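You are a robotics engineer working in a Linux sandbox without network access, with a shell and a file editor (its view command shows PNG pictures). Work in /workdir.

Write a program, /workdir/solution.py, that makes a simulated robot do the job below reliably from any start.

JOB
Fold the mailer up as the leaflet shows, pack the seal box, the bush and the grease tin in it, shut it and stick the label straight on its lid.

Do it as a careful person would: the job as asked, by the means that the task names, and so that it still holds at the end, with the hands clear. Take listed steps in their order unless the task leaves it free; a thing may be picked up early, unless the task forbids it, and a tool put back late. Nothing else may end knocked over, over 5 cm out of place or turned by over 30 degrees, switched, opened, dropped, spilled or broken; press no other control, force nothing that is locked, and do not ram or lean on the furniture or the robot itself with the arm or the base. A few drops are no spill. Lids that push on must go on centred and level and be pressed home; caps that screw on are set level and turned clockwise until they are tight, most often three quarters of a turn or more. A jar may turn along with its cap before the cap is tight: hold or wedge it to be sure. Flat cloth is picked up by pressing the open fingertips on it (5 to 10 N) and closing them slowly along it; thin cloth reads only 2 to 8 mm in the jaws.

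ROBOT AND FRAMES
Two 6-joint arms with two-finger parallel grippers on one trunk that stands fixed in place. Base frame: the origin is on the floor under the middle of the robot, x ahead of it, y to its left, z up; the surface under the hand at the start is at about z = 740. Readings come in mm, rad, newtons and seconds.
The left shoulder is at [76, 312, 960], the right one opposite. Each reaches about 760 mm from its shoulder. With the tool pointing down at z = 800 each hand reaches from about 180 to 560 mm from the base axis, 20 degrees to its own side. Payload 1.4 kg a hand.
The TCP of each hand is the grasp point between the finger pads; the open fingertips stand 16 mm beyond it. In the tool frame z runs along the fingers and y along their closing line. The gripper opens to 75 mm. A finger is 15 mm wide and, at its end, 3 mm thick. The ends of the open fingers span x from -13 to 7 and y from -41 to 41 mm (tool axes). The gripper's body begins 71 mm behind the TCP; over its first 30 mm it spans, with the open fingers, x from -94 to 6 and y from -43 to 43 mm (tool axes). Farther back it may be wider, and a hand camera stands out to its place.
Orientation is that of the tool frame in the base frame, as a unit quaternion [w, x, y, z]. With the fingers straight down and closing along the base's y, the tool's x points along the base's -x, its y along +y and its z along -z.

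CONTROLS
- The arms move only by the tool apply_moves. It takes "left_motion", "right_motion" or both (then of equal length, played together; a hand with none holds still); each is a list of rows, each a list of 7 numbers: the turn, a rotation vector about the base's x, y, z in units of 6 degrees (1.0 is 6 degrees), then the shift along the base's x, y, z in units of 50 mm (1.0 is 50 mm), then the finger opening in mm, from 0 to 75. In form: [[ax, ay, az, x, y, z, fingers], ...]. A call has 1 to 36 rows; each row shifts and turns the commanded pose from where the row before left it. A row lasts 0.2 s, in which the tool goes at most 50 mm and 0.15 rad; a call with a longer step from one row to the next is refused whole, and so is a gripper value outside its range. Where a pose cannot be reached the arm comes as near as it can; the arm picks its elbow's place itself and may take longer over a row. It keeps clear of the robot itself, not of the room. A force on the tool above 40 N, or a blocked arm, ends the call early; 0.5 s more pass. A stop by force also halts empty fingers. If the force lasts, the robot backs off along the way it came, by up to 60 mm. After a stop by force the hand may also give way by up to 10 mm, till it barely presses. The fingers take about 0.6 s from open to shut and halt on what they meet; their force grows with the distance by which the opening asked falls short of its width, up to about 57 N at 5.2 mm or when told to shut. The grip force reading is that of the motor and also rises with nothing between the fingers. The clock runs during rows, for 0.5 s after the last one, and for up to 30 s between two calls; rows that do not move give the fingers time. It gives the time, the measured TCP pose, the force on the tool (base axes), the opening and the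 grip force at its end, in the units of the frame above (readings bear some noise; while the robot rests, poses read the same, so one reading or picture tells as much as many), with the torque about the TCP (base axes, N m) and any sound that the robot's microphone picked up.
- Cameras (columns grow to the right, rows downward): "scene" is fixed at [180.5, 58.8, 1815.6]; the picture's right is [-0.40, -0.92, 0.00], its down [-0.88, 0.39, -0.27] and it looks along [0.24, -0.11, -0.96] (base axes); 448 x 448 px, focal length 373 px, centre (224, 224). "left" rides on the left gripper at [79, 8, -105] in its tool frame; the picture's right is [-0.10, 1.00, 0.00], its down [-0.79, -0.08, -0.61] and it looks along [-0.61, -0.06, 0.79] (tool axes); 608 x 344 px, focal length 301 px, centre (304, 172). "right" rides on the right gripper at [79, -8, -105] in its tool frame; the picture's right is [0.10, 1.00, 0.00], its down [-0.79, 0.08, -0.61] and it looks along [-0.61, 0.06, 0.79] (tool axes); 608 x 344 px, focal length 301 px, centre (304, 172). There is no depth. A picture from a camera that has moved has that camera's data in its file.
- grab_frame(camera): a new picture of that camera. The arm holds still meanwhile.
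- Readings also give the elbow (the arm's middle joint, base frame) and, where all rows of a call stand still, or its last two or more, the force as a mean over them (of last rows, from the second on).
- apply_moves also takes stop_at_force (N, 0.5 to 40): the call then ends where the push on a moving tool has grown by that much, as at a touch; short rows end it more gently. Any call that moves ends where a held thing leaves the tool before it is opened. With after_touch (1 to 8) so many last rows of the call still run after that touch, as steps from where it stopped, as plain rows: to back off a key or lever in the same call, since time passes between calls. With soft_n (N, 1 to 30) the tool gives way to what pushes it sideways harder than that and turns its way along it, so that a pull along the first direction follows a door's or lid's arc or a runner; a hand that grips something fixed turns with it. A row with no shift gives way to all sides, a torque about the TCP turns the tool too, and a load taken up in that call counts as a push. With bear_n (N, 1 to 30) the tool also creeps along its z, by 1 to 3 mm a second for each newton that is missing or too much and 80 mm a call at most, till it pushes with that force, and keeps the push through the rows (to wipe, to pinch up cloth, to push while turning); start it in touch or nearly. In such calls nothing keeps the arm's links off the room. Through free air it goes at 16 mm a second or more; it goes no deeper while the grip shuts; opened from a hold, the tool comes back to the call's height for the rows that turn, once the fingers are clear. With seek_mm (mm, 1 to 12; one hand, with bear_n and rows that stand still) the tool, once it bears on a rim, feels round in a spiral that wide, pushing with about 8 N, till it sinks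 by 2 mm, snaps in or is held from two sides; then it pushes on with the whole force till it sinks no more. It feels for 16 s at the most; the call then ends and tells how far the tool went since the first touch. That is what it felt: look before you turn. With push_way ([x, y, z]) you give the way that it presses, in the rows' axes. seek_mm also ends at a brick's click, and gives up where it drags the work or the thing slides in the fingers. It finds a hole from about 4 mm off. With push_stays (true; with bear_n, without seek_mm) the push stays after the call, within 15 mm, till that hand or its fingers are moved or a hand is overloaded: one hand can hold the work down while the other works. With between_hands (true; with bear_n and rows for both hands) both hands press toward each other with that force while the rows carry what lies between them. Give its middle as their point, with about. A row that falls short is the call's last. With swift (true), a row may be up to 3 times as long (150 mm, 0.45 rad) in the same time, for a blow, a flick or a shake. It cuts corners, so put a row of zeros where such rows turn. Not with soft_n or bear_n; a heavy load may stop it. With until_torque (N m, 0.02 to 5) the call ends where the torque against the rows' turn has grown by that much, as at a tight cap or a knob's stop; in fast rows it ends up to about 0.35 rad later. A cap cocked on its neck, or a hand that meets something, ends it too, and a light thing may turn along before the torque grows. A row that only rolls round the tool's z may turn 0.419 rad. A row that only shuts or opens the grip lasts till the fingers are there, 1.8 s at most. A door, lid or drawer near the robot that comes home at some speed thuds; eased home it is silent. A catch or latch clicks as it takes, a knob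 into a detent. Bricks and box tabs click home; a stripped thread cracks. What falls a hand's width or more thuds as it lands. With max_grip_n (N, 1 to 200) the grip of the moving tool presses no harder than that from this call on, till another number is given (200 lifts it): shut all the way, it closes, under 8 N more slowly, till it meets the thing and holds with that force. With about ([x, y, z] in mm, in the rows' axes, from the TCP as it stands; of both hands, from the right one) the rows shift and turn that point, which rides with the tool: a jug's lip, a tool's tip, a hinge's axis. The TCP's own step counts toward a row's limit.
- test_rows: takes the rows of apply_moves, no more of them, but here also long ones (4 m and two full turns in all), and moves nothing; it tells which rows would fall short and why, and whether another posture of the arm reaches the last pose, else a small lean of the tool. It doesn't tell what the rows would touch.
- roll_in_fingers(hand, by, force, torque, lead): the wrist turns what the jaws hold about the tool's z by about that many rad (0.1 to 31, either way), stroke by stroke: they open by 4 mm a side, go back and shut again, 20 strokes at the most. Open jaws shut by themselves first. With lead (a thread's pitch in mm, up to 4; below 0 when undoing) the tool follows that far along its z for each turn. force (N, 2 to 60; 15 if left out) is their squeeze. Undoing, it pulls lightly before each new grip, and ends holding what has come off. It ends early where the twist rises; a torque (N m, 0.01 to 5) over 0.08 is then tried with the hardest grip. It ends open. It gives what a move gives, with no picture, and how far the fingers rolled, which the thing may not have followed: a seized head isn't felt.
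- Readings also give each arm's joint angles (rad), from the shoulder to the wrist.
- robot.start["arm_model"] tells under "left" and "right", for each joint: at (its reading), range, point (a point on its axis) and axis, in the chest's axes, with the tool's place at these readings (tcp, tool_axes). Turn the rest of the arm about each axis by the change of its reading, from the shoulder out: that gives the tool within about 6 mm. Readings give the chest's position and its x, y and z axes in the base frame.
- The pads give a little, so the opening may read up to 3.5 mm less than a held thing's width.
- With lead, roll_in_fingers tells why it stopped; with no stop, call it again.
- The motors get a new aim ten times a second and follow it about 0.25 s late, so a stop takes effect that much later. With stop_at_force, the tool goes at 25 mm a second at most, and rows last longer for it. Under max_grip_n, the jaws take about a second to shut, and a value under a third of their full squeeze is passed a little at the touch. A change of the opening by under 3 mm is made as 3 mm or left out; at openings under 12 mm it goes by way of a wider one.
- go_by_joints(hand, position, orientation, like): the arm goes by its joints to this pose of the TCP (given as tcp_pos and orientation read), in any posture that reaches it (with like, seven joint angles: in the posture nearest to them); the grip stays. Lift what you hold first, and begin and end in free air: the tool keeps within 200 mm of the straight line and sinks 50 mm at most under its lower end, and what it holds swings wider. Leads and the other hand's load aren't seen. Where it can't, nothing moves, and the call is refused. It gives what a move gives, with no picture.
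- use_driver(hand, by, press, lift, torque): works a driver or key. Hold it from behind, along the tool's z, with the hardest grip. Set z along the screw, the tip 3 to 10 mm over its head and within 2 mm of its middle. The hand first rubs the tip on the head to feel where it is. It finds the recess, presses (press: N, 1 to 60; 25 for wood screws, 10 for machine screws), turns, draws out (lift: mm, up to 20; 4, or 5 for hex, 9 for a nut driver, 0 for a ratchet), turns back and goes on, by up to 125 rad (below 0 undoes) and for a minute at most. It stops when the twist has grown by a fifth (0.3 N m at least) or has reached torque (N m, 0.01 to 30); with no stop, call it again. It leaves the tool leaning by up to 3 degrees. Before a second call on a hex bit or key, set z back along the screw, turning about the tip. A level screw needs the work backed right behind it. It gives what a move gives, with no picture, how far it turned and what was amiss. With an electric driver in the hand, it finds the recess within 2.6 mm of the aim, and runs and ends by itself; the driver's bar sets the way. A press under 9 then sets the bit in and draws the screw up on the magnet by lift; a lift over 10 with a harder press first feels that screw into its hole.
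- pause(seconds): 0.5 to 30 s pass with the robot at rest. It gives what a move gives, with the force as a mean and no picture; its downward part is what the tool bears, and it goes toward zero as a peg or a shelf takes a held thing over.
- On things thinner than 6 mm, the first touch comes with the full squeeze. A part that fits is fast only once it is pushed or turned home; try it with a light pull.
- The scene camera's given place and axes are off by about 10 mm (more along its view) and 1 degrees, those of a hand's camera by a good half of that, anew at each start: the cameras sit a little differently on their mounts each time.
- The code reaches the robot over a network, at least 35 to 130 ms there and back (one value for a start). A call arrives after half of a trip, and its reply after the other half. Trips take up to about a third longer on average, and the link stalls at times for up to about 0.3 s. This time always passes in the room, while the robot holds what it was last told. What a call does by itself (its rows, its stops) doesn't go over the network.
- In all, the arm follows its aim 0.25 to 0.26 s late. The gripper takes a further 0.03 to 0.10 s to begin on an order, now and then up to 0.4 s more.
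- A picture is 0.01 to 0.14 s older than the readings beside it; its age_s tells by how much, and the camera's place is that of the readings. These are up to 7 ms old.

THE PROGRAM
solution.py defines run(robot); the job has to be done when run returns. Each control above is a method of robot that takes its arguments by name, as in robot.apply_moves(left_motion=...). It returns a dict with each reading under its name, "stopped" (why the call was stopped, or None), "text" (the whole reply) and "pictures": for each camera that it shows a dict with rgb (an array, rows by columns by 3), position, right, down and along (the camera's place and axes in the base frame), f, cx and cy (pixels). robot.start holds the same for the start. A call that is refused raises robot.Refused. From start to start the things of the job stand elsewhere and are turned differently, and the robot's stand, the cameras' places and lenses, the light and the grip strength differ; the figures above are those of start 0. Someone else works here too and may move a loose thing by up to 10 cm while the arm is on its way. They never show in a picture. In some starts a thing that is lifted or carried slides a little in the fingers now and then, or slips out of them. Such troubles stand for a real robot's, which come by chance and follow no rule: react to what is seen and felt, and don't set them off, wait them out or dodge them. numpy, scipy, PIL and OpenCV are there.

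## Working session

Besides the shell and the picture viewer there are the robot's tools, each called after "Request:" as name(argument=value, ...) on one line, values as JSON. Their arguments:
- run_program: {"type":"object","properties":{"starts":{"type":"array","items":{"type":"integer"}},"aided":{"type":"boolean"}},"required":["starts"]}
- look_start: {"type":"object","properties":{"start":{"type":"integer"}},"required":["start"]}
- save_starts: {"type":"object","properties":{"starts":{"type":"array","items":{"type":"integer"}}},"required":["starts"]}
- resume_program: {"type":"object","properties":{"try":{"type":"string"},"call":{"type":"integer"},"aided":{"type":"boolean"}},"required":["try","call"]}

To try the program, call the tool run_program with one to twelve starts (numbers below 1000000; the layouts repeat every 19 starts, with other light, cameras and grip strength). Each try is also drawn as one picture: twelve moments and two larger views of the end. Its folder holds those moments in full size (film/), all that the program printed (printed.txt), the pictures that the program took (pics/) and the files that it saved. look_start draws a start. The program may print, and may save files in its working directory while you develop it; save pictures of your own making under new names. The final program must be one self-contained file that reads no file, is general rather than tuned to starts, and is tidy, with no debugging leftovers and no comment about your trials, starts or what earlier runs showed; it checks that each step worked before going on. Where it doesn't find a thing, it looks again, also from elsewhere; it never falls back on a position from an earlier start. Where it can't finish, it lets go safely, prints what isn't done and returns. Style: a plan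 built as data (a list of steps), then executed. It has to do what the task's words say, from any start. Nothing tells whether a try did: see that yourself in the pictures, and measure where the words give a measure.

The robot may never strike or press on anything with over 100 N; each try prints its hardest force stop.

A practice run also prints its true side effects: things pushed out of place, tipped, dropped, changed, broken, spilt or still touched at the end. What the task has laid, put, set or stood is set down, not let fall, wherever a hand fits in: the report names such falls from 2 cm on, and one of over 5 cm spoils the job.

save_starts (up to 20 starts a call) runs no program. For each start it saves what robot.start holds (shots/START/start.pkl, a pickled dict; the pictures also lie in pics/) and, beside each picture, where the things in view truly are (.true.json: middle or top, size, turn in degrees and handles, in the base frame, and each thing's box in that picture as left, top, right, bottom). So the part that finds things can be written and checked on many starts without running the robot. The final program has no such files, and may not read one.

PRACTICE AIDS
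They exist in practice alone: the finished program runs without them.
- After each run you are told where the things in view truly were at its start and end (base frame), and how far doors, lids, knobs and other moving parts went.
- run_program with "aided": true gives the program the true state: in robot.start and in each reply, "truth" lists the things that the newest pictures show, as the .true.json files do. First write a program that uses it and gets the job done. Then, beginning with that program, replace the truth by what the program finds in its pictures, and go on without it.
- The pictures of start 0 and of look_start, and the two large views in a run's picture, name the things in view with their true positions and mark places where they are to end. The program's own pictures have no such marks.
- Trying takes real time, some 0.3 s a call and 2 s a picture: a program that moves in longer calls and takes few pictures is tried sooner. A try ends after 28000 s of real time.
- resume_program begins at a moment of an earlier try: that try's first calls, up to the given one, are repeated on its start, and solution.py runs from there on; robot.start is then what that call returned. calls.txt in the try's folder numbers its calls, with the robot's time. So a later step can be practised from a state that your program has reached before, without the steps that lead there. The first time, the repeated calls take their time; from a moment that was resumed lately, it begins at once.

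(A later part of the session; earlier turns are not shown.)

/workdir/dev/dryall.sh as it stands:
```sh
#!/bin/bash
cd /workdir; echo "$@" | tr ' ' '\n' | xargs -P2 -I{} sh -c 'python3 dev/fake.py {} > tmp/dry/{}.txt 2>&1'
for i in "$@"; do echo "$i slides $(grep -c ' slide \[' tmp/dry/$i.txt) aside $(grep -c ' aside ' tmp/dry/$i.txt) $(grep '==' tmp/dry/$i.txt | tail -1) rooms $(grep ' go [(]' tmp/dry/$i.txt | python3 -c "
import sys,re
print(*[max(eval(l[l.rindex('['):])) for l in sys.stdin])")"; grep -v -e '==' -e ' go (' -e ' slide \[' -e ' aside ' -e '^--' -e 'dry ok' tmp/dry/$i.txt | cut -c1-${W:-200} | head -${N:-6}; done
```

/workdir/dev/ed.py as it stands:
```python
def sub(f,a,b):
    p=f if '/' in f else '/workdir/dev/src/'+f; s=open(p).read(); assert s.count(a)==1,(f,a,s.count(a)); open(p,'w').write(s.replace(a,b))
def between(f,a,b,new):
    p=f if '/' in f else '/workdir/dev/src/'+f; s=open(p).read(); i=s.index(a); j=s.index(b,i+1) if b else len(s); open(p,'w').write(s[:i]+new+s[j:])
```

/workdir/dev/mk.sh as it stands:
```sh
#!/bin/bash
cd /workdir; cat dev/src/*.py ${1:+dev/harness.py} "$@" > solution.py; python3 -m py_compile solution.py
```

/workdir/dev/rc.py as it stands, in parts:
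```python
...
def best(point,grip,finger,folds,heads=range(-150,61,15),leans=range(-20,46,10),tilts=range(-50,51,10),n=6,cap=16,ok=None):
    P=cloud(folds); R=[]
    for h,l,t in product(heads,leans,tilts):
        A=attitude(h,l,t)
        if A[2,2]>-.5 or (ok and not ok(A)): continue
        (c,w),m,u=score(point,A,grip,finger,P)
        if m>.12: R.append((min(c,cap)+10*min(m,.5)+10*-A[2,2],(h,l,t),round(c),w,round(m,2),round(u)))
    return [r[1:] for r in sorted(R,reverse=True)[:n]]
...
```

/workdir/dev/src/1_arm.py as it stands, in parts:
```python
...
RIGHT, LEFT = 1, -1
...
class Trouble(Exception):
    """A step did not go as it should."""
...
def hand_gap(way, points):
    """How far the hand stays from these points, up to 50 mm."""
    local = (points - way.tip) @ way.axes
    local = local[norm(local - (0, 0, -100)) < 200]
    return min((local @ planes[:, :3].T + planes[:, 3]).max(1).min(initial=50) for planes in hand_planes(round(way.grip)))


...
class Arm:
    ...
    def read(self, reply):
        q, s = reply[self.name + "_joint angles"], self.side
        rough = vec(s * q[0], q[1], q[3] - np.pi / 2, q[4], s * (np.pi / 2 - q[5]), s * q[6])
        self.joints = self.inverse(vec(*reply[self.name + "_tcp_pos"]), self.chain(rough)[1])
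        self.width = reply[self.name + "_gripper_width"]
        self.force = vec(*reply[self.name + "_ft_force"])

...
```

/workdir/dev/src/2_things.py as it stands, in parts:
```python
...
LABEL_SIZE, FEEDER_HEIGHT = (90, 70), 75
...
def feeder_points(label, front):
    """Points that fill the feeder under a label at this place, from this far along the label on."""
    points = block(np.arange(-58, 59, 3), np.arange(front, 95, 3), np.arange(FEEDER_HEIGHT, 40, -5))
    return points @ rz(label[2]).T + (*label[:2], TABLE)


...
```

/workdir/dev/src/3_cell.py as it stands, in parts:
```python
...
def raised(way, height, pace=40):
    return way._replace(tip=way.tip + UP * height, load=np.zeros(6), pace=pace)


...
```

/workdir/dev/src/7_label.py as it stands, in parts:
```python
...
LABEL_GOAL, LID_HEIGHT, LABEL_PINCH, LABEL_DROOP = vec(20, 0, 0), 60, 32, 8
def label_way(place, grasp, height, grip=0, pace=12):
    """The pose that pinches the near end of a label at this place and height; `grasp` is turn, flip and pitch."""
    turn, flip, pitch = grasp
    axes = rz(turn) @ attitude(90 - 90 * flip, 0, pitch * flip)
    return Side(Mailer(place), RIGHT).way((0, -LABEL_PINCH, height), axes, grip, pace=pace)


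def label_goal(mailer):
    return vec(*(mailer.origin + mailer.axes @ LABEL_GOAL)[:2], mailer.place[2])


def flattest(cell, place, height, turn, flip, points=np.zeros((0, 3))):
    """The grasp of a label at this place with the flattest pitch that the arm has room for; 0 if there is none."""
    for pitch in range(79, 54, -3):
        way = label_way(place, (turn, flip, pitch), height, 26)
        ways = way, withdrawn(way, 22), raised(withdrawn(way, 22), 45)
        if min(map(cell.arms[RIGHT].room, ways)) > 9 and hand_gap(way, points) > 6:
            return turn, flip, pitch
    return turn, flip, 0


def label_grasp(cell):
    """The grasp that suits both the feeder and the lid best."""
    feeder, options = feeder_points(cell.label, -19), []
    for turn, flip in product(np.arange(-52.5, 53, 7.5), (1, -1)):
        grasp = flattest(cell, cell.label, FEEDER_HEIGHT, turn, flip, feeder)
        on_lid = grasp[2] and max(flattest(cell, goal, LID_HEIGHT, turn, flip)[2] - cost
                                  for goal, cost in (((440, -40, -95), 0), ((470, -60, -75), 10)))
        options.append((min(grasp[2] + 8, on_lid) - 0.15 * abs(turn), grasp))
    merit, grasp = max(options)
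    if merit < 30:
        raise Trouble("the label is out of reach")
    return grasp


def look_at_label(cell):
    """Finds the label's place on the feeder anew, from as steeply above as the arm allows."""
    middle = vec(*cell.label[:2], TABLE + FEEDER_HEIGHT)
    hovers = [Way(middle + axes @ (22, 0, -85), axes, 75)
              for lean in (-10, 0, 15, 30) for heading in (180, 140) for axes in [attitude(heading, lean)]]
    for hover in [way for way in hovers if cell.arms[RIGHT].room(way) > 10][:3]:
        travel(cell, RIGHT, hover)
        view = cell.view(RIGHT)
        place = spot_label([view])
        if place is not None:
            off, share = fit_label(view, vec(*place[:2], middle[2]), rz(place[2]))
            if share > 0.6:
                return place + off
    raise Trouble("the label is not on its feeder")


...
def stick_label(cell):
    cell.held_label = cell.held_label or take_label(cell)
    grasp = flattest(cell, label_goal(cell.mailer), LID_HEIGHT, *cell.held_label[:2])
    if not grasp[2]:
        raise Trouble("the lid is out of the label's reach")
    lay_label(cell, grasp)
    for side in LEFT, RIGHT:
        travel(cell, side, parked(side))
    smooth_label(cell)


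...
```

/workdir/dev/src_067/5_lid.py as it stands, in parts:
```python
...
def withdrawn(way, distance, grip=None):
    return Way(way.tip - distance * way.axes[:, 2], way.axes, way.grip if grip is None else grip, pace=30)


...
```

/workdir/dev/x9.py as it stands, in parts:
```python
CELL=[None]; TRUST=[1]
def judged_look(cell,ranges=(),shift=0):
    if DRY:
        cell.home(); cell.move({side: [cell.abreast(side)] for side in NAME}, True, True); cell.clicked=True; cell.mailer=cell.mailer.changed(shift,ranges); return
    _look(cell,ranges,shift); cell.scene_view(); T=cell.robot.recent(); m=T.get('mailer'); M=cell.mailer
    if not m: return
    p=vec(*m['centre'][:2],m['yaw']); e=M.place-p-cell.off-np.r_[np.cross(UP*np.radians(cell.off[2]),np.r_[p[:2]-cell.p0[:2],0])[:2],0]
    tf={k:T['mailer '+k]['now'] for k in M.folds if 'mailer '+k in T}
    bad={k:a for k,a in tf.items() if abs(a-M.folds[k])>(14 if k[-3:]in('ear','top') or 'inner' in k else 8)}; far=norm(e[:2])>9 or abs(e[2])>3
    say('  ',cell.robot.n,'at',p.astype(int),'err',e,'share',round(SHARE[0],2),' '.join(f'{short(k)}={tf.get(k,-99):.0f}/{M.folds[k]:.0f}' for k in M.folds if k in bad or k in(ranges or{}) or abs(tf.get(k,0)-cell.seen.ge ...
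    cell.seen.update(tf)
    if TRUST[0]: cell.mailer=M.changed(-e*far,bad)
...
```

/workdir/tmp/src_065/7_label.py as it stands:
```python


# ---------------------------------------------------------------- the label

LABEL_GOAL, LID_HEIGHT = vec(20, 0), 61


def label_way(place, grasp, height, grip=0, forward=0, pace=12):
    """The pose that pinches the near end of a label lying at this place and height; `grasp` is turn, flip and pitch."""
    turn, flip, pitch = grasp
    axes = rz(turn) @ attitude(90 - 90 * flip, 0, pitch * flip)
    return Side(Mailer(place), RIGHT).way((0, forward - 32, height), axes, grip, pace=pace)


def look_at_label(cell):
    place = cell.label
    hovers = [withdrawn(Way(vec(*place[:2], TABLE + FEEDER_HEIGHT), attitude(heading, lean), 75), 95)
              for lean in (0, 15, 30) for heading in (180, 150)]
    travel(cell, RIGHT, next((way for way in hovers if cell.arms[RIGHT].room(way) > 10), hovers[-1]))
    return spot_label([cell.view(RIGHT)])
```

```bash
cd /workdir && python3 - <<'E'
exec(open('/workdir/dev/ed.py').read())
between('7_label.py','def flattest(','def look_at_label','''def flattest(cell, place, height, turn, flip, points=np.zeros((0, 3))):
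    """The grasp of a label at this place with the flattest pitch that the arm has room for, after its merit."""
    options = []
    for pitch in range(79, 54, -3):
        way = label_way(place, (turn, flip, pitch), height, 26)
        ways = way, withdrawn(way, 22), raised(withdrawn(way, 22), 45)
        lack = max(0, 10 - min(*map(cell.arms[RIGHT].room, ways), hand_gap(way, points) + 3))
        options.append((pitch - 5 * lack, (turn, flip, pitch)))
        if not lack:
            break
    return max(options)


def label_grasp(cell):
    """The grasp that suits both the feeder and the lid best."""
    feeder, options = feeder_points(cell.label, -19), []
    for turn, flip in product(np.arange(-52.5, 53, 7.5), (1, -1)):
        merit, grasp = flattest(cell, cell.label, FEEDER_HEIGHT, turn, flip, feeder)
        if merit > 20:
            on_lid = max(flattest(cell, goal, LID_HEIGHT, turn, flip)[0] - cost
                         for goal, cost in (((440, -40, -95), 0), ((470, -60, -75), 10)))
            options.append((min(merit + 8, on_lid) + 0.1 * on_lid - 0.15 * abs(turn), grasp))
    if not options:
        raise Trouble("the label is out of reach")
    return max(options)[1]


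''')
sub('7_label.py','''    grasp = flattest(cell, label_goal(cell.mailer), LID_HEIGHT, *cell.held_label[:2])
    if not grasp[2]:''','''    merit, grasp = flattest(cell, label_goal(cell.mailer), LID_HEIGHT, *cell.held_label[:2])
    if merit < 20:''')
E
dev/mk.sh dev/x9.py; export OMP_NUM_THREADS=1 OPENBLAS_NUM_THREADS=1; N=400 W=170 dev/dryall.sh 16 8 | sed 's/== call//; s/stick the label on ok//' | grep -E "slides|slide_|judged|raised|Stopped" | sed -E 's/:[0-9]+//g' | head -30
```

```text
16 slides 3 aside 3  507 t=976  rooms 21 29 30 31 31 14 41 39 24 34 25 54 36 85 61 75 26 46 23 35 38
   traced2/slide_by_pressing {'r finger rbe': (-1, '6/6'), 'r body l': (6, '6/6')}
   traced2/slide_by_pressing {'r finger bw': (-4, '3/6'), 'r body l': (-3, '6/6'), 'r finger l': (-7, '6/6')}
   traced2/slide_by_pressing {'r finger l': (-9, '4/5'), 'r body l': (-11, '5/5')}
   traced2/slide_by_pressing {'r finger l': (-8, '2/3'), 'r body l': (-15, '2/3'), 'r body llw': (-15, '3/3')}
   traced2/slide_by_pressing {'r finger l': (-8, '1/2'), 'r body llw': (-15, '2/2')}
   traced2/slide_by_pressing {'r finger l': (-8, '1/1'), 'r body llw': (-15, '1/1')}
   traced2/slide_by_pressing {'r finger l': (-1, '4/4')}
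   traced2/slide_by_pressing {'r finger l': (-1, '1/1')}
   traced2/slide_by_pressing {'r finger l': (-1, '1/1')}
   traced2/slide_by_pressing {'r finger l': (-1, '3/3')}
8 slides 6 aside 1  516 t=991  rooms 45 29 31 26 21 11 24 34 26 25 29 30 56 93 56 83 26 41 27 30 41
   traced2/slide_by_pressing {'r body rlw': (4, '3/3')}
   traced2/slide_by_pressing {'r body rlw': (0, '1/3'), 'r finger l': (-7, '3/3'), 'r body l': (-9, '3/3')}
   traced2/slide_by_pressing {'r finger l': (-8, '1/3'), 'r body l': (-19, '3/3'), 'r finger rlw': (-8, '2/3')}
   traced2/slide_by_pressing {'r finger rlw': (-8, '1/2'), 'r body l': (-21, '2/2')}
   traced2/slide_by_pressing {'r finger rlw': (-7, '1/1'), 'r body l': (-21, '1/1')}
   traced2/slide_by_pressing {'r finger rlw': (-7, '1/2'), 'r body l': (-21, '2/2')}
   traced2/slide_by_pressing {'l finger fw': (-5, '7/7')}
   traced2/slide_by_pressing {'l finger fw': (-7, '2/6')}
   traced2/slide_by_pressing {'l finger rfe': (-7, '3/4')}
   traced2/slide_by_pressing {'l finger rfe': (-5, '1/3')}
   traced2/slide_by_pressing {'l finger rfe': (-5, '1/1')}
   traced2/slide_by_pressing {'r finger rfe': (-5, '5/5')}
   traced2/slide_by_pressing {'r finger rfe': (-7, '2/5'), 'r finger rbe': (-7, '3/5')}
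   traced2/slide_by_wall {'r finger riw': (-3, '1/4'), 'r finger row': (-3, '2/4'), 'r finger rwt': (-4, '4/4')}
   traced2/slide_by_wall {'r finger riw': (-4, '1/6'), 'r finger rlw': (-5, '3/6'), 'r body rlw': (-21, '5/6'), 'r finger l': (-6, '6/6')}
   traced2/slide_by_wall {'r finger rlw': (-9, '4/5'), 'r body rlw': (-21, '1/5')}
```

```bash
cd /workdir && sed -i 's/TRUST=\[1\]/TRUST=[0]/' dev/x9.py && sed -i "s/'FIX'\*bool(TRUST\[0\] and(bad or far))/'BAD'*bool(bad or far)/" dev/x9.py && dev/mk.sh dev/x9.py
```

```text
(no output)
```

Request:
run_program(starts=[2,3,4,5,6,7,11,13], aided=true)

```text
start 2: the program ran to its end; ended at 268 s after 120 calls; force stops 0; side effects: none; picture: runs/072_start2/film.png
truly, at the start (base frame, mm): mailer middle [431.0, 134.0, 741.0], turned -86.0 degrees; seal box middle [308.0, 402.0, 748.0], turned -155.0 degrees; mailer inside top [435.0, 135.0, 743.0], turned -86.0 degrees; bush middle [572.0, 328.0, 749.0], turned 164.0 degrees; grease tin middle [525.0, 404.0, 749.0], turned -95.0 degrees; label middle [466.0, -234.0, 815.0], turned -88.0 degrees; mailer left front ear middle [341.0, 239.0, 741.0], turned to -0.0 degrees (shut 90.0, open 0.0); mailer right front ear middle [357.0, 18.0, 741.0], turned to -0.0 degrees (shut 90.0, open 0.0); mailer left inner wall middle [417.0, 320.0, 741.0], turned to 0.0 degrees (shut 90.0, open 0.0); mailer left wall top middle [420.0, 287.0, 741.0], turned to 0.0 degrees (shut 90.0, open 0.0); mailer left outer wall middle [422.0, 255.0, 741.0], turned to -0.0 degrees (shut 90.0, open 0.0); mailer front wall middle [348.0, 128.0, 741.0], turned to 0.0 degrees (shut 90.0, open 0.0); mailer right outer wall middle [440.0, 14.0, 741.0], turned to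 -0.0 degrees (shut 90.0, open 0.0); mailer right wall top middle [442.0, -19.0, 741.0], turned to 0.0 degrees (shut 90.0, open 0.0); mailer right inner wall middle [445.0, -51.0, 741.0], turned to 0.0 degrees (shut 90.0, open 0.0); mailer left back ear middle [505.0, 251.0, 741.0], turned to 0.0 degrees (shut 90.0, open 0.0)
truly, at the end (base frame, mm): mailer middle [421.0, 169.0, 741.0], turned -73.0 degrees; seal box middle [308.0, 402.0, 748.0], turned -155.0 degrees; mailer inside top [425.0, 170.0, 743.0], turned -73.0 degrees; bush middle [538.0, 503.0, 749.0], turned 172.0 degrees; grease tin middle [420.0, 485.0, 749.0], turned -85.0 degrees; label middle [466.0, -234.0, 815.0], turned -88.0 degrees; mailer left lid wing middle [521.0, 304.0, 820.0], turned to 10.2 degrees (shut 90.0, open 0.0); mailer left wall top middle [377.0, 316.0, 742.0], turned to 0.0 degrees (shut 90.0, open 0.0); mailer left inner wall middle [368.0, 347.0, 742.0], turned to 0.0 degrees (shut 90.0, open 0.0); mailer right inner wall middle [474.0, -9.0, 742.0], turned to 0.1 degrees (shut 90.0, open 0.0); mailer right wall top middle [465.0, 22.0, 742.0], turned to 0.1 degrees (shut 90.0, open 0.0); mailer right lid wing middle [581.0, 111.0, 817.0], turned to 0.0 degrees (shut 90.0, open 0.0); mailer left back ear middle [460.0, 296.0, 762.0], turned to 5.5 degrees (shut 90.0, open 0.0); mailer left outer wall middle [387.0, 284.0, 742.0], turned to 0.0 degrees (shut 90.0, open 0.0); mailer right outer wall middle [455.0, 53.0, 742.0], turned to 0.0 degrees (shut 90.0, open 0.0); mailer right back ear middle [525.0, 84.0, 760.0], turned to 0.0 degrees (shut 90.0, open 0.0)
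truly, parts that move: mailer left front ear turns from 90 (shut) to 0 (open) degrees: -0 at the start, -0 to 0.2 on the way, 0.2 at the end; mailer right front ear turns from 90 (shut) to 0 (open) degrees: -0 at the start, -0 to -0 on the way, 0 at the end; mailer left inner wall turns from 90 (shut) to 0 (open) degrees: 0 at the start, 0 to 0.1 on the way, 0 at the end; mailer left wall top turns from 90 (shut) to 0 (open) degrees: 0 at the start, 0 to 0 on the way, 0 at the end; mailer left outer wall turns from 90 (shut) to 0 (open) degrees: -0 at the start, -0 to 0.2 on the way, 0 at the end; mailer front wall turns from 90 (shut) to 0 (open) degrees: 0 at the start, 0 to 0 on the way, 0 at the end; mailer right outer wall turns from 90 (shut) to 0 (open) degrees: -0 at the start, -0 to -0 on the way, 0 at the end; mailer right wall top turns from 90 (shut) to 0 (open) degrees: 0 at the start, -0.1 to 0.1 on the way, 0.1 at the end

start 3: the program ran to its end; ended at 249 s after 117 calls; force stops 0; side effects: none; picture: runs/072_start3/film.png
truly, at the start (base frame, mm): mailer middle [245.0, 94.0, 741.0], turned -115.0 degrees; seal box middle [281.0, 374.0, 748.0], turned 87.0 degrees; mailer inside top [248.0, 93.0, 743.0], turned -115.0 degrees; bush middle [366.0, 400.0, 749.0], turned -15.0 degrees; grease tin middle [502.0, 329.0, 749.0], turned 42.0 degrees; label middle [472.0, -247.0, 815.0], turned -105.0 degrees; mailer back wall middle [320.0, 59.0, 741.0], turned to -0.0 degrees (shut 90.0, open 0.0); mailer right back ear middle [272.0, -41.0, 741.0], turned to 0.0 degrees (shut 90.0, open 0.0); mailer right outer wall middle [193.0, -15.0, 741.0], turned to -0.0 degrees (shut 90.0, open 0.0); mailer right wall top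 middle [179.0, -44.0, 741.0], turned to 0.0 degrees (shut 90.0, open 0.0); mailer right lid wing middle [352.0, -68.0, 741.0], turned to 0.0 degrees (shut 90.0, open 0.0); mailer lid middle [394.0, 24.0, 741.0], turned to -0.0 degrees (shut 90.0, open 0.0); mailer left inner wall middle [324.0, 262.0, 741.0], turned to 0.0 degrees (shut 90.0, open 0.0); mailer left wall top middle [310.0, 233.0, 741.0], turned to 0.0 degrees (shut 90.0, open 0.0); mailer right inner wall middle [165.0, -74.0, 741.0], turned to 0.0 degrees (shut 90.0, open 0.0); mailer front wall middle [169.0, 130.0, 741.0], turned to 0.0 degrees (shut 90.0, open 0.0)
truly, at the end (base frame, mm): mailer middle [289.0, 103.0, 742.0], turned -100.0 degrees; seal box middle [449.0, 474.0, 748.0], turned 24.0 degrees; mailer inside top [293.0, 102.0, 743.0], turned -100.0 degrees; bush middle [391.0, 575.0, 749.0], turned -5.0 degrees; grease tin middle [308.0, 494.0, 749.0], turned 26.0 degrees; label middle [472.0, -247.0, 815.0], turned -105.0 degrees; mailer left inner wall middle [321.0, 286.0, 742.0], turned to -0.1 degrees (shut 90.0, open 0.0); mailer left wall top middle [315.0, 254.0, 742.0], turned to 0.2 degrees (shut 90.0, open 0.0); mailer right inner wall middle [257.0, -80.0, 742.0], turned to 0.0 degrees (shut 90.0, open 0.0); mailer right wall top middle [263.0, -48.0, 742.0], turned to -0.0 degrees (shut 90.0, open 0.0); mailer left outer wall middle [310.0, 222.0, 742.0], turned to -0.0 degrees (shut 90.0, open 0.0); mailer right outer wall middle [268.0, -16.0, 742.0], turned to 0.0 degrees (shut 90.0, open 0.0); mailer left back ear middle [388.0, 198.0, 747.0], turned to -0.8 degrees (shut 90.0, open 0.0); mailer right back ear middle [350.0, -21.0, 747.0], turned to 0.0 degrees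 (shut 90.0, open 0.0); mailer left front ear middle [227.0, 226.0, 742.0], turned to 0.3 degrees (shut 90.0, open 0.0); mailer right front ear middle [189.0, 7.0, 742.0], turned to 0.0 degrees (shut 90.0, open 0.0)
truly, parts that move: mailer back wall turns from 90 (shut) to 0 (open) degrees: -0 at the start, -0 to 43.9 on the way, 11 at the end; mailer right back ear turns from 90 (shut) to 0 (open) degrees: 0 at the start, 0 to 0 on the way, 0 at the end; mailer right outer wall turns from 90 (shut) to 0 (open) degrees: -0 at the start, -0 to -0 on the way, 0 at the end; mailer right wall top turns from 90 (shut) to 0 (open) degrees: 0 at the start, 0 to 0 on the way, -0 at the end; mailer right lid wing turns from 90 (shut) to 0 (open) degrees: 0 at the start, 0 to 0.1 on the way, 0.1 at the end; mailer lid turns from 90 (shut) to 0 (open) degrees: -0 at the start, -1.3 to -0 on the way, -1.3 at the end; mailer left inner wall turns from 90 (shut) to 0 (open) degrees: 0 at the start, -0.1 to 0.1 on the way, -0.1 at the end; mailer left wall top turns from 90 (shut) to 0 (open) degrees: 0 at the start, 0 to 0.2 on the way, 0.2 at the end

start 4: the program ran to its end; ended at 419 s after 192 calls; force stops 0; side effects: none; picture: runs/072_start4/film.png
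truly, at the start (base frame, mm): mailer middle [431.0, 57.0, 741.0], turned -80.0 degrees; seal box middle [625.0, 282.0, 748.0], turned -85.0 degrees; mailer inside top [435.0, 58.0, 743.0], turned -80.0 degrees; bush middle [502.0, 363.0, 749.0], turned -80.0 degrees; grease tin middle [606.0, 395.0, 749.0], turned 91.0 degrees; label middle [601.0, -332.0, 815.0], turned -90.0 degrees; mailer left inner wall middle [398.0, 240.0, 741.0], turned to 0.0 degrees (shut 90.0, open 0.0); mailer left wall top middle [403.0, 208.0, 741.0], turned to 0.0 degrees (shut 90.0, open 0.0); mailer right front ear middle [371.0, -67.0, 741.0], turned to -0.0 degrees (shut 90.0, open 0.0); mailer left outer wall middle [409.0, 176.0, 741.0], turned to -0.0 degrees (shut 90.0, open 0.0); mailer front wall middle [350.0, 42.0, 741.0], turned to 0.0 degrees (shut 90.0, open 0.0); mailer left front ear middle [330.0, 151.0, 741.0], turned to -0.0 degrees (shut 90.0, open 0.0); mailer left back ear middle [492.0, 181.0, 741.0], turned to 0.0 degrees (shut 90.0, open 0.0); mailer right outer wall middle [453.0, -61.0, 741.0], turned to -0.0 degrees (shut 90.0, open 0.0); mailer right wall top middle [459.0, -94.0, 741.0], turned to 0.0 degrees (shut 90.0, open 0.0); mailer right inner wall middle [465.0, -125.0, 741.0], turned to 0.0 degrees (shut 90.0, open 0.0)
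truly, at the end (base frame, mm): mailer middle [425.0, 57.0, 741.0], turned -79.0 degrees; seal box middle [426.0, 444.0, 748.0], turned 24.0 degrees; mailer inside top [429.0, 57.0, 743.0], turned -79.0 degrees; label middle [601.0, -332.0, 815.0], turned -90.0 degrees; mailer left lid wing middle [484.0, 170.0, 851.0], turned to 9.9 degrees (shut 90.0, open 0.0); mailer right lid wing middle [525.0, -27.0, 850.0], turned to -0.0 degrees (shut 90.0, open 0.0); mailer left front ear middle [344.0, 154.0, 769.0], turned to 0.1 degrees (shut 90.0, open 0.0); mailer left back ear middle [464.0, 177.0, 769.0], turned to 0.4 degrees (shut 90.0, open 0.0); mailer right front ear middle [386.0, -64.0, 769.0], turned to 0.1 degrees (shut 90.0, open 0.0); mailer right back ear middle [506.0, -41.0, 769.0], turned to -1.0 degrees (shut 90.0, open 0.0); mailer left inner wall middle [390.0, 239.0, 742.0], turned to 0.0 degrees (shut 90.0, open 0.0); mailer left wall top middle [396.0, 207.0, 742.0], turned to 0.4 degrees (shut 90.0, open 0.0); mailer right inner wall middle [460.0, -126.0, 742.0], turned to 0.1 degrees (shut 90.0, open 0.0); mailer right wall top middle [454.0, -94.0, 742.0], turned to -0.1 degrees (shut 90.0, open 0.0); mailer left outer wall middle [402.0, 175.0, 742.0], turned to 0.0 degrees (shut 90.0, open 0.0); mailer tuck flap middle [525.0, 76.0, 925.0], turned to 0.3 degrees (shut 90.0, open 0.0)
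truly, parts that move: mailer left inner wall turns from 90 (shut) to 0 (open) degrees: 0 at the start, 0 to 0 on the way, 0 at the end; mailer left wall top turns from 90 (shut) to 0 (open) degrees: 0 at the start, 0 to 0.4 on the way, 0.4 at the end; mailer right front ear turns from 90 (shut) to 0 (open) degrees: -0 at the start, -0 to 0.1 on the way, 0.1 at the end; mailer left outer wall turns from 90 (shut) to 0 (open) degrees: -0 at the start, -0.4 to 0.1 on the way, 0 at the end; mailer front wall turns from 90 (shut) to 0 (open) degrees: 0 at the start, 0 to 127.2 on the way, 75.3 at the end; mailer left front ear turns from 90 (shut) to 0 (open) degrees: -0 at the start, -0 to 0.1 on the way, 0.1 at the end; mailer left back ear turns from 90 (shut) to 0 (open) degrees: 0 at the start, -3.6 to 17.8 on the way, 0.4 at the end; mailer right outer wall turns from 90 (shut) to 0 (open) degrees: -0 at the start, -0 to 0.1 on the way, 0.1 at the end

start 5: the program ran to its end; ended at 170 s after 78 calls; force stops 0; side effects: none; picture: runs/072_start5/film.png
truly, at the start (base frame, mm): mailer middle [440.0, -51.0, 741.0], turned -91.0 degrees; seal box middle [476.0, 268.0, 748.0], turned -32.0 degrees; mailer inside top [444.0, -51.0, 743.0], turned -91.0 degrees; bush middle [608.0, 206.0, 749.0], turned 171.0 degrees; grease tin middle [608.0, 294.0, 749.0], turned -75.0 degrees; label middle [626.0, -426.0, 815.0], turned -94.0 degrees; mailer front wall middle [357.0, -50.0, 741.0], turned to 0.0 degrees (shut 90.0, open 0.0); mailer right front ear middle [357.0, -161.0, 741.0], turned to -0.0 degrees (shut 90.0, open 0.0); mailer left front ear middle [359.0, 61.0, 741.0], turned to -0.0 degrees (shut 90.0, open 0.0); mailer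 right outer wall middle [439.0, -171.0, 741.0], turned to -0.0 degrees (shut 90.0, open 0.0); mailer right wall top middle [438.0, -204.0, 741.0], turned to 0.0 degrees (shut 90.0, open 0.0); mailer left outer wall middle [441.0, 70.0, 741.0], turned to -0.0 degrees (shut 90.0, open 0.0); mailer right inner wall middle [438.0, -236.0, 741.0], turned to 0.0 degrees (shut 90.0, open 0.0); mailer left wall top middle [442.0, 103.0, 741.0], turned to 0.0 degrees (shut 90.0, open 0.0); mailer back wall middle [524.0, -51.0, 741.0], turned to -0.0 degrees (shut 90.0, open 0.0); mailer right back ear middle [521.0, -163.0, 741.0], turned to 0.0 degrees (shut 90.0, open 0.0)
truly, at the end (base frame, mm): mailer middle [441.0, -51.0, 742.0], turned -90.0 degrees; seal box middle [445.0, 478.0, 748.0], turned 26.0 degrees; mailer inside top [445.0, -51.0, 743.0], turned -90.0 degrees; bush middle [608.0, 206.0, 749.0], turned 171.0 degrees; grease tin middle [608.0, 294.0, 749.0], turned -75.0 degrees; label middle [626.0, -426.0, 815.0], turned -94.0 degrees; mailer right inner wall middle [440.0, -237.0, 742.0], turned to -0.0 degrees (shut 90.0, open 0.0); mailer right wall top middle [440.0, -205.0, 742.0], turned to 0.0 degrees (shut 90.0, open 0.0); mailer left inner wall middle [443.0, 134.0, 742.0], turned to -0.0 degrees (shut 90.0, open 0.0); mailer left wall top middle [442.0, 102.0, 742.0], turned to -0.0 degrees (shut 90.0, open 0.0); mailer right outer wall middle [440.0, -172.0, 742.0], turned to -0.0 degrees (shut 90.0, open 0.0); mailer left outer wall middle [442.0, 69.0, 742.0], turned to 0.0 degrees (shut 90.0, open 0.0); mailer right back ear middle [522.0, -163.0, 748.0], turned to 2.8 degrees (shut 90.0, open 0.0); mailer left back ear middle [523.0,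 59.0, 747.0], turned to -0.0 degrees (shut 90.0, open 0.0); mailer right front ear middle [358.0, -162.0, 742.0], turned to 0.2 degrees (shut 90.0, open 0.0); mailer left front ear middle [360.0, 60.0, 742.0], turned to -0.0 degrees (shut 90.0, open 0.0)
truly, parts that move: mailer front wall turns from 90 (shut) to 0 (open) degrees: 0 at the start, 0 to 0.1 on the way, 0.1 at the end; mailer right front ear turns from 90 (shut) to 0 (open) degrees: -0 at the start, -0 to 0.2 on the way, 0.2 at the end; mailer left front ear turns from 90 (shut) to 0 (open) degrees: -0 at the start, -0 to -0 on the way, -0 at the end; mailer right outer wall turns from 90 (shut) to 0 (open) degrees: -0 at the start, -0 to 0.2 on the way, -0 at the end; mailer right wall top turns from 90 (shut) to 0 (open) degrees: 0 at the start, 0 to 0 on the way, 0 at the end; mailer left outer wall turns from 90 (shut) to 0 (open) degrees: -0 at the start, -0 to -0 on the way, 0 at the end; mailer right inner wall turns from 90 (shut) to 0 (open) degrees: 0 at the start, 0 to 0 on the way, -0 at the end; mailer left wall top turns from 90 (shut) to 0 (open) degrees: 0 at the start, 0 to 0 on the way, -0 at the end

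start 6: the program ran to its end; ended at 274 s after 121 calls; force stops 0; side effects: none; picture: runs/072_start6/film.png
truly, at the start (base frame, mm): mailer middle [253.0, -95.0, 741.0], turned -60.0 degrees; seal box middle [448.0, 298.0, 748.0], turned 79.0 degrees; mailer inside top [257.0, -93.0, 743.0], turned -60.0 degrees; bush middle [199.0, 301.0, 749.0], turned -67.0 degrees; grease tin middle [327.0, 217.0, 749.0], turned -26.0 degrees; label middle [356.0, -367.0, 815.0], turned -59.0 degrees; mailer back wall middle [326.0, -53.0, 741.0], turned to -0.0 degrees (shut 90.0, open 0.0); mailer right back ear middle [380.0, -151.0, 741.0], turned to 0.0 degrees (shut 90.0, open 0.0); mailer right outer wall middle [313.0, -199.0, 741.0], turned to -0.0 degrees (shut 90.0, open 0.0); mailer right wall top middle [329.0, -228.0, 741.0], turned to 0.0 degrees (shut 90.0, open 0.0); mailer front wall middle [181.0, -136.0, 741.0], turned to 0.0 degrees (shut 90.0, open 0.0); mailer right front ear middle [237.0, -232.0, 741.0], turned to -0.0 degrees (shut 90.0, open 0.0); mailer right inner wall middle [345.0, -256.0, 741.0], turned to 0.0 degrees (shut 90.0, open 0.0); mailer right lid wing middle [447.0, -100.0, 741.0], turned to 0.0 degrees (shut 90.0, open 0.0); mailer lid middle [397.0, -13.0, 741.0], turned to -0.0 degrees (shut 90.0, open 0.0); mailer left back ear middle [270.0, 43.0, 741.0], turned to 0.0 degrees (shut 90.0, open 0.0)
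truly, at the end (base frame, mm): mailer middle [254.0, -95.0, 742.0], turned -61.0 degrees; seal box middle [558.0, 360.0, 748.0], turned 23.0 degrees; mailer inside top [257.0, -93.0, 743.0], turned -61.0 degrees; bush middle [199.0, 301.0, 749.0], turned -67.0 degrees; label middle [356.0, -367.0, 815.0], turned -59.0 degrees; mailer left inner wall middle [163.0, 67.0, 742.0], turned to 0.0 degrees (shut 90.0, open 0.0); mailer left wall top middle [178.0, 39.0, 742.0], turned to 0.0 degrees (shut 90.0, open 0.0); mailer right inner wall middle [345.0, -257.0, 742.0], turned to -0.0 degrees (shut 90.0, open 0.0); label feeder middle [388.0, -348.0, 777.0], turned -59.0 degrees; mailer right wall top middle [329.0, -228.0, 742.0], turned to 0.2 degrees (shut 90.0, open 0.0); mailer left outer wall middle [195.0, 10.0, 742.0], turned to -0.0 degrees (shut 90.0, open 0.0); mailer right outer wall middle [313.0, -200.0, 742.0], turned to -0.0 degrees (shut 90.0, open 0.0); mailer left back ear middle [270.0, 42.0, 746.0], turned to -0.0 degrees (shut 90.0, open 0.0); mailer right back ear middle [379.0, -152.0, 749.0], turned to 6.9 degrees (shut 90.0, open 0.0); mailer left front ear middle [128.0, -38.0, 742.0], turned to -0.0 degrees (shut 90.0, open 0.0); mailer right front ear middle [236.0, -232.0, 742.0], turned to 0.2 degrees (shut 90.0, open 0.0)
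truly, parts that move: mailer back wall turns from 90 (shut) to 0 (open) degrees: -0 at the start, -0 to 39 on the way, 9.5 at the end; mailer right back ear turns from 90 (shut) to 0 (open) degrees: 0 at the start, -0.1 to 23.3 on the way, 6.9 at the end; mailer right outer wall turns from 90 (shut) to 0 (open) degrees: -0 at the start, -0 to 0.1 on the way, -0 at the end; mailer right wall top turns from 90 (shut) to 0 (open) degrees: 0 at the start, 0 to 0.2 on the way, 0.2 at the end; mailer front wall turns from 90 (shut) to 0 (open) degrees: 0 at the start, 0 to 0.1 on the way, 0.1 at the end; mailer right front ear turns from 90 (shut) to 0 (open) degrees: -0 at the start, -0 to 0.2 on the way, 0.2 at the end; mailer right inner wall turns from 90 (shut) to 0 (open) degrees: 0 at the start, 0 to 0 on the way, -0 at the end; mailer right lid wing turns from 90 (shut) to 0 (open) degrees: 0 at the start, 0 to 0.1 on the way, 0.1 at the end

start 7: the program ran to its end; ended at 175 s after 78 calls; force stops 0; side effects: none; picture: runs/072_start7/film.png
truly, at the start (base frame, mm): mailer middle [326.0, 69.0, 741.0], turned -79.0 degrees; seal box middle [505.0, 410.0, 748.0], turned -81.0 degrees; mailer inside top [329.0, 70.0, 743.0], turned -79.0 degrees; bush middle [534.0, 494.0, 749.0], turned 18.0 degrees; grease tin middle [247.0, 401.0, 749.0], turned -107.0 degrees; label middle [462.0, -152.0, 815.0], turned -78.0 degrees; mailer front wall middle [244.0, 52.0, 741.0], turned to 0.0 degrees (shut 90.0, open 0.0); mailer right front ear middle [267.0, -56.0, 741.0], turned to -0.0 degrees (shut 90.0, open 0.0); mailer right outer wall middle [350.0, -49.0, 741.0], turned to -0.0 degrees (shut 90.0, open 0.0); mailer left inner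 wall middle [289.0, 251.0, 741.0], turned to 0.0 degrees (shut 90.0, open 0.0); mailer left front ear middle [223.0, 161.0, 741.0], turned to -0.0 degrees (shut 90.0, open 0.0); mailer right wall top middle [356.0, -81.0, 741.0], turned to 0.0 degrees (shut 90.0, open 0.0); mailer back wall middle [408.0, 86.0, 741.0], turned to -0.0 degrees (shut 90.0, open 0.0); mailer left outer wall middle [302.0, 187.0, 741.0], turned to -0.0 degrees (shut 90.0, open 0.0); mailer left wall top middle [295.0, 219.0, 741.0], turned to 0.0 degrees (shut 90.0, open 0.0); mailer right back ear middle [428.0, -24.0, 741.0], turned to 0.0 degrees (shut 90.0, open 0.0)
truly, at the end (base frame, mm): mailer middle [328.0, 69.0, 742.0], turned -78.0 degrees; seal box middle [353.0, 494.0, 748.0], turned -155.0 degrees; mailer inside top [332.0, 69.0, 743.0], turned -78.0 degrees; bush middle [534.0, 494.0, 749.0], turned 18.0 degrees; grease tin middle [247.0, 401.0, 749.0], turned -107.0 degrees; label middle [462.0, -152.0, 815.0], turned -78.0 degrees; mailer right inner wall middle [365.0, -113.0, 742.0], turned to -0.0 degrees (shut 90.0, open 0.0); mailer right wall top middle [359.0, -82.0, 742.0], turned to 0.0 degrees (shut 90.0, open 0.0); mailer left inner wall middle [290.0, 250.0, 742.0], turned to 0.0 degrees (shut 90.0, open 0.0); mailer left wall top middle [297.0, 219.0, 742.0], turned to 0.0 degrees (shut 90.0, open 0.0); mailer right outer wall middle [352.0, -49.0, 742.0], turned to -0.0 degrees (shut 90.0, open 0.0); mailer left outer wall middle [303.0, 187.0, 742.0], turned to 0.0 degrees (shut 90.0, open 0.0); mailer right back ear middle [430.0, -24.0, 749.0], turned to 4.8 degrees (shut 90.0, open 0.0); mailer left back ear middle [385.0, 194.0, 747.0], turned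 to -0.0 degrees (shut 90.0, open 0.0); label feeder middle [500.0, -144.0, 777.0], turned -78.0 degrees; mailer right front ear middle [270.0, -57.0, 742.0], turned to 0.1 degrees (shut 90.0, open 0.0)
truly, parts that move: mailer front wall turns from 90 (shut) to 0 (open) degrees: 0 at the start, 0 to 0 on the way, 0 at the end; mailer right front ear turns from 90 (shut) to 0 (open) degrees: -0 at the start, -0 to 0.1 on the way, 0.1 at the end; mailer right outer wall turns from 90 (shut) to 0 (open) degrees: -0 at the start, -0 to 0.1 on the way, -0 at the end; mailer left inner wall turns from 90 (shut) to 0 (open) degrees: 0 at the start, 0 to 0 on the way, 0 at the end; mailer left front ear turns from 90 (shut) to 0 (open) degrees: -0 at the start, -0 to -0 on the way, 0 at the end; mailer right wall top turns from 90 (shut) to 0 (open) degrees: 0 at the start, 0 to 0 on the way, 0 at the end; mailer back wall turns from 90 (shut) to 0 (open) degrees: -0 at the start, -0 to 41.5 on the way, 10.5 at the end; mailer left outer wall turns from 90 (shut) to 0 (open) degrees: -0 at the start, -0 to -0 on the way, 0 at the end

start 11: the program ran to its end; ended at 224 s after 100 calls; force stops 0; side effects: bush was let fall 4 cm into its place; picture: runs/072_start11/film.png
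truly, at the start (base frame, mm): mailer middle [315.0, -137.0, 741.0], turned -127.0 degrees; seal box middle [242.0, 83.0, 748.0], turned -127.0 degrees; mailer inside top [319.0, -140.0, 743.0], turned -127.0 degrees; bush middle [480.0, 334.0, 749.0], turned -163.0 degrees; grease tin middle [254.0, 175.0, 749.0], turned 35.0 degrees; label middle [412.0, -445.0, 815.0], turned -55.0 degrees; mailer left front ear middle [317.0, 1.0, 741.0], turned to -0.0 degrees (shut 90.0, open 0.0); mailer right outer wall middle [242.0, -233.0, 741.0], turned to -0.0 degrees (shut 90.0, open 0.0); mailer right wall top middle [223.0, -259.0, 741.0], turned to 0.0 degrees (shut 90.0, open 0.0); mailer right back ear middle [314.0, -275.0, 741.0], turned to 0.0 degrees (shut 90.0, open 0.0); mailer right front ear middle [183.0, -176.0, 741.0], turned to -0.0 degrees (shut 90.0, open 0.0); mailer back wall middle [382.0, -188.0, 741.0], turned to -0.0 degrees (shut 90.0, open 0.0); mailer front wall middle [249.0, -87.0, 741.0], turned to 0.0 degrees (shut 90.0, open 0.0); mailer right inner wall middle [203.0, -285.0, 741.0], turned to 0.0 degrees (shut 90.0, open 0.0); mailer left outer wall middle [388.0, -41.0, 741.0], turned to -0.0 degrees (shut 90.0, open 0.0); mailer left wall top middle [408.0, -15.0, 741.0], turned to 0.0 degrees (shut 90.0, open 0.0)
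truly, at the end (base frame, mm): mailer middle [315.0, -137.0, 741.0], turned -127.0 degrees; seal box middle [562.0, 262.0, 748.0], turned -155.0 degrees; mailer inside top [319.0, -140.0, 743.0], turned -127.0 degrees; grease tin middle [254.0, 175.0, 749.0], turned 35.0 degrees; label middle [412.0, -445.0, 815.0], turned -55.0 degrees; mailer right wall top middle [223.0, -259.0, 741.0], turned to 0.0 degrees (shut 90.0, open 0.0); mailer right inner wall middle [203.0, -285.0, 741.0], turned to 0.0 degrees (shut 90.0, open 0.0); mailer left inner wall middle [428.0, 11.0, 741.0], turned to 0.0 degrees (shut 90.0, open 0.0); mailer left wall top middle [408.0, -15.0, 741.0], turned to 0.0 degrees (shut 90.0, open 0.0); mailer right outer wall middle [242.0, -233.0, 741.0], turned to -0.0 degrees (shut 90.0, open 0.0); mailer left outer wall middle [388.0, -41.0, 741.0], turned to -0.0 degrees (shut 90.0, open 0.0); mailer right front ear middle [183.0, -176.0, 741.0], turned to -0.0 degrees (shut 90.0, open 0.0); mailer left front ear middle [317.0, 1.0, 741.0], turned to -0.0 degrees (shut 90.0, open 0.0); mailer right back ear middle [314.0, -275.0, 741.0], turned to 0.0 degrees (shut 90.0, open 0.0); mailer left back ear middle [448.0, -98.0, 741.0], turned to 0.0 degrees (shut 90.0, open 0.0); mailer right lid wing middle [386.0, -318.0, 741.0], turned to 0.0 degrees (shut 90.0, open 0.0)
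truly, parts that move: mailer left front ear turns from 90 (shut) to 0 (open) degrees: -0 at the start, -0 to -0 on the way, -0 at the end; mailer right outer wall turns from 90 (shut) to 0 (open) degrees: -0 at the start, -0 to -0 on the way, -0 at the end; mailer right wall top turns from 90 (shut) to 0 (open) degrees: 0 at the start, 0 to 0 on the way, 0 at the end; mailer right back ear turns from 90 (shut) to 0 (open) degrees: 0 at the start, 0 to 0 on the way, 0 at the end; mailer right front ear turns from 90 (shut) to 0 (open) degrees: -0 at the start, -0 to -0 on the way, -0 at the end; mailer back wall turns from 90 (shut) to 0 (open) degrees: -0 at the start, -0 to -0 on the way, -0 at the end; mailer front wall turns from 90 (shut) to 0 (open) degrees: 0 at the start, 0 to 0 on the way, 0 at the end; mailer right inner wall turns from 90 (shut) to 0 (open) degrees: 0 at the start, 0 to 0 on the way, 0 at the end

start 13: the program ran to its end; ended at 204 s after 89 calls; force stops 0; side effects: none; picture: runs/072_start13/film.png
truly, at the start (base frame, mm): mailer middle [260.0, 97.0, 741.0], turned -83.0 degrees; seal box middle [537.0, 340.0, 748.0], turned -95.0 degrees; mailer inside top [263.0, 97.0, 743.0], turned -83.0 degrees; bush middle [351.0, 343.0, 749.0], turned 130.0 degrees; grease tin middle [421.0, 273.0, 749.0], turned -163.0 degrees; label middle [384.0, -376.0, 815.0], turned -127.0 degrees; mailer right outer wall middle [274.0, -23.0, 741.0], turned to -0.0 degrees (shut 90.0, open 0.0); mailer right wall top middle [278.0, -55.0, 741.0], turned to 0.0 degrees (shut 90.0, open 0.0); mailer right inner wall middle [282.0, -87.0, 741.0], turned to 0.0 degrees (shut 90.0, open 0.0); mailer right front ear middle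 [192.0, -23.0, 741.0], turned to -0.0 degrees (shut 90.0, open 0.0); mailer right back ear middle [355.0, -3.0, 741.0], turned to 0.0 degrees (shut 90.0, open 0.0); mailer left inner wall middle [237.0, 281.0, 741.0], turned to 0.0 degrees (shut 90.0, open 0.0); mailer left back ear middle [327.0, 217.0, 741.0], turned to 0.0 degrees (shut 90.0, open 0.0); mailer left wall top middle [241.0, 249.0, 741.0], turned to 0.0 degrees (shut 90.0, open 0.0); mailer front wall middle [177.0, 87.0, 741.0], turned to 0.0 degrees (shut 90.0, open 0.0); mailer left lid wing middle [412.0, 218.0, 741.0], turned to 0.0 degrees (shut 90.0, open 0.0)
truly, at the end (base frame, mm): mailer middle [260.0, 97.0, 742.0], turned -83.0 degrees; seal box middle [537.0, 340.0, 748.0], turned -95.0 degrees; mailer inside top [264.0, 98.0, 743.0], turned -83.0 degrees; bush middle [464.0, 543.0, 749.0], turned 140.0 degrees; grease tin middle [299.0, 485.0, 749.0], turned -178.0 degrees; label middle [384.0, -376.0, 815.0], turned -127.0 degrees; label feeder middle [415.0, -399.0, 777.0], turned -127.0 degrees; brass silencer middle [697.0, 506.0, 759.0], turned -65.0 degrees; parts bin middle [714.0, 480.0, 782.0], turned -90.0 degrees; brass silencer middle [763.0, 458.0, 759.0], turned 5.0 degrees; mailer left lid wing middle [412.0, 218.0, 742.0], turned to -0.0 degrees (shut 90.0, open 0.0); mailer left inner wall middle [236.0, 281.0, 742.0], turned to -0.0 degrees (shut 90.0, open 0.0); mailer left back ear middle [327.0, 218.0, 742.0], turned to 0.0 degrees (shut 90.0, open 0.0); mailer right inner wall middle [283.0, -87.0, 742.0], turned to -0.0 degrees (shut 90.0, open 0.0); mailer left wall top middle [240.0, 249.0, 742.0], turned to -0.0 degrees (shut 90.0, open 0.0); mailer right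 wall top middle [279.0, -55.0, 742.0], turned to -0.0 degrees (shut 90.0, open 0.0)
truly, parts that move: mailer right outer wall turns from 90 (shut) to 0 (open) degrees: -0 at the start, -0 to -0 on the way, 0 at the end; mailer right wall top turns from 90 (shut) to 0 (open) degrees: 0 at the start, 0 to 0 on the way, -0 at the end; mailer right inner wall turns from 90 (shut) to 0 (open) degrees: 0 at the start, 0 to 0 on the way, -0 at the end; mailer right front ear turns from 90 (shut) to 0 (open) degrees: -0 at the start, -0 to -0 on the way, 0 at the end; mailer right back ear turns from 90 (shut) to 0 (open) degrees: 0 at the start, 0 to 0 on the way, 0 at the end; mailer left inner wall turns from 90 (shut) to 0 (open) degrees: 0 at the start, 0 to 0 on the way, -0 at the end; mailer left back ear turns from 90 (shut) to 0 (open) degrees: 0 at the start, 0 to 0 on the way, 0 at the end; mailer left wall top turns from 90 (shut) to 0 (open) degrees: 0 at the start, 0 to 0 on the way, -0 at the end
```

```bash
cd /workdir; N=16 W=140 V='^=.*ok|ready|^off| go \(' dev/lg.py 72 2 3 4 5 6 7 11 13
```

```text
#### 2 
60 aside grease tin [543 396 45] [440 480 205]
71 aside bush [589 319 18] [560 500 205]
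71 slide [446 129 -87] [426 170 -72]
88 at [420 168 -74] err [0 -2 0] sh 0.99
aim l [-3 1 -1] 0.2
106 at [422 169 -74] err [-2 -1 0] sh 0.98 bw=/9 rbe=0/-1 lbe=6/5
120 at [421 169 -73] err [0 -1 -1] sh 0.98 bw=/42 rlw=0/0 llw=10/10
120 slide [436 163 -74] [426 170 -72]
spots += [(70, 165, CARD)] * (mailer.folds[back wall] < 4) ~~~~~~~~~~~~~~~~~~^~~~~~~~~~~~~~~~~~~~~~~~~~~~~~~~~ TypeError: cant multiply sequ
#### 3 
60 aside seal box [277 379 88] [440 480 205]
71 aside grease tin [496 333 45] [300 500 180]
82 aside bush [360 406 45] [380 580 205]
82 slide [244 97 -115] [306 110 -90]
99 at [286 102 -100] err [0 0 1] sh 0.95
aim l [0 1 -1] 0.3
117 at [289 103 -100] err [-1 -1 0] sh 0.95 bw=/10 rbe=0/0 lbe=-1/-1
117 slide [287 106 -99] [306 110 -90]
spots += [(70, 165, CARD)] * (mailer.folds[back wall] < 4) ~~~~~~~~~~~~~~~~~~^~~~~~~~~~~~~~~~~~~~~~~~~~~~~~~~~ TypeError: cant multiply sequ
#### 4 (17 lines)
60 aside seal box [625 297 97] [420 460 205]
aim l [-1 -2 -2] 0.5
78 at [433 58 -80] err [-1 0 0] sh 0.99 bw=/10 rbe=0/0 lbe=3/2
92 at [433 58 -80] err [0 0 0] sh 0.97 bw=/41 rlw=0/1 llw=10/11
110 at [433 58 -80] err [0 0 0] sh 0.96 bw=/82
aim l [3 -2 0] 0.3
126 at [430 58 -80] err [0 0 0] sh 0.96 fw=/0
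=126 t=288 bend front wall up FAILED
aim l [3 -2 0] 0.3
143 at [426 57 -79] err [0 0 -1] sh 0.96 fw=/3
=143 t=322 bend front wall up FAILED
aim l [3 -3 1] 0.4
161 at [424 57 -79] err [0 0 0] sh 0.97 fw=/12
aim r [-1 -1 0] 0.1
192 at [425 57 -79] err [2 0 -1] sh 0.94 fw=/74
192 slide [434 70 -78] [402 20 -90]
#### 5 
60 aside seal box [470 273 148] [440 480 205]
aim r [2 -1 -2] 0.6
78 at [441 -51 -90] err [-1 -1 -1] sh 0.99 bw=/10 rbe=3/2 lbe=0/0
78 slide [435 -54 -91] [426 -10 -102]
spots += [(70, 165, CARD)] * (mailer.folds[back wall] < 4) ~~~~~~~~~~~~~~~~~~^~~~~~~~~~~~~~~~~~~~~~~~~~~~~~~~~ TypeError: cant multiply sequ
#### 6 
60 aside seal box [430 318 80] [540 380 205]
71 aside grease tin [308 231 135] [280 500 180]
aim r [-2 1 0] 0.3
87 at [253 -94 -61] err [-1 -2 1] sh 0.95 bw=/0 rbe=0/0 lbe=0/-1
=87 t=192 bend back wall up FAILED
aim r [-2 2 1] 0.3
103 at [252 -95 -61] err [-2 -1 0] sh 0.95 bw=/1 rbe=0/-1 lbe=0/-1
=103 t=228 bend back wall up FAILED
aim r [-1 3 0] 0.0
121 at [254 -95 -61] err [-2 -1 1] sh 0.95 bw=/8 rbe=7/7 lbe=0/-1
121 slide [248 -89 -59] [318 65 -84]
spots += [(70, 165, CARD)] * (mailer.folds[back wall] < 4) ~~~~~~~~~~~~~~~~~~^~~~~~~~~~~~~~~~~~~~~~~~~~~~~~~~~ TypeError: cant multiply sequ
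#### 7 
60 aside seal box [511 409 99] [360 500 205]
aim r [0 -1 -1] 0.3
78 at [328 69 -78] err [-1 0 -1] sh 0.98 bw=/9 rbe=5/5 lbe=0/-1
78 slide [334 69 -78] [318 80 -96]
spots += [(70, 165, CARD)] * (mailer.folds[back wall] < 4) ~~~~~~~~~~~~~~~~~~^~~~~~~~~~~~~~~~~~~~~~~~~~~~~~~~~ TypeError: cant multiply sequ
#### 11 
raised in [check_grip:1072, pick:1711, move_aside:1747, move_aside:2418]
bend back wall up: seal box is not in fingers
64 at [315 -137 -127] err [-1 2 0] sh 0.96 bw=/-1 rbe=0/-1 lbe=0/0
=64 t=141 bend back wall up FAILED
82 aside seal box [239 80 53] [560 260 205]
!! 90 [stopped in row 4 (left hand): held thing left tool
raised in [check_grip:1072, move_aside:1759, move_aside:2418]
bend back wall up: bush is not in fingers
100 at [315 -137 -127] err [-1 2 0] sh 0.97 bw=/-1 rbe=0/-1 lbe=0/-1
=100 t=216 bend back wall up FAILED
100 slide [311 -139 -128] [330 -25 -96]
spots += [(70, 165, CARD)] * (mailer.folds[back wall] < 4) ~~~~~~~~~~~~~~~~~~^~~~~~~~~~~~~~~~~~~~~~~~~~~~~~~~~ TypeError: cant multiply sequ
#### 13 
raised in [check_grip:1072, pick:1711, move_aside:1747, move_aside:2418]
bend back wall up: grease tin is not in fingers
64 at [260 97 -83] err [-2 0 0] sh 0.91 bw=/-1 rbe=0/-1 lbe=0/0
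=64 t=137 bend back wall up FAILED
78 aside grease tin [411 289 180] [280 500 180]
89 aside bush [338 355 90] [440 560 205]
89 slide [257 105 -81] [294 125 -90]
spots += [(70, 165, CARD)] * (mailer.folds[back wall] < 4) ~~~~~~~~~~~~~~~~~~^~~~~~~~~~~~~~~~~~~~~~~~~~~~~~~~~ TypeError: cant multiply sequ
```

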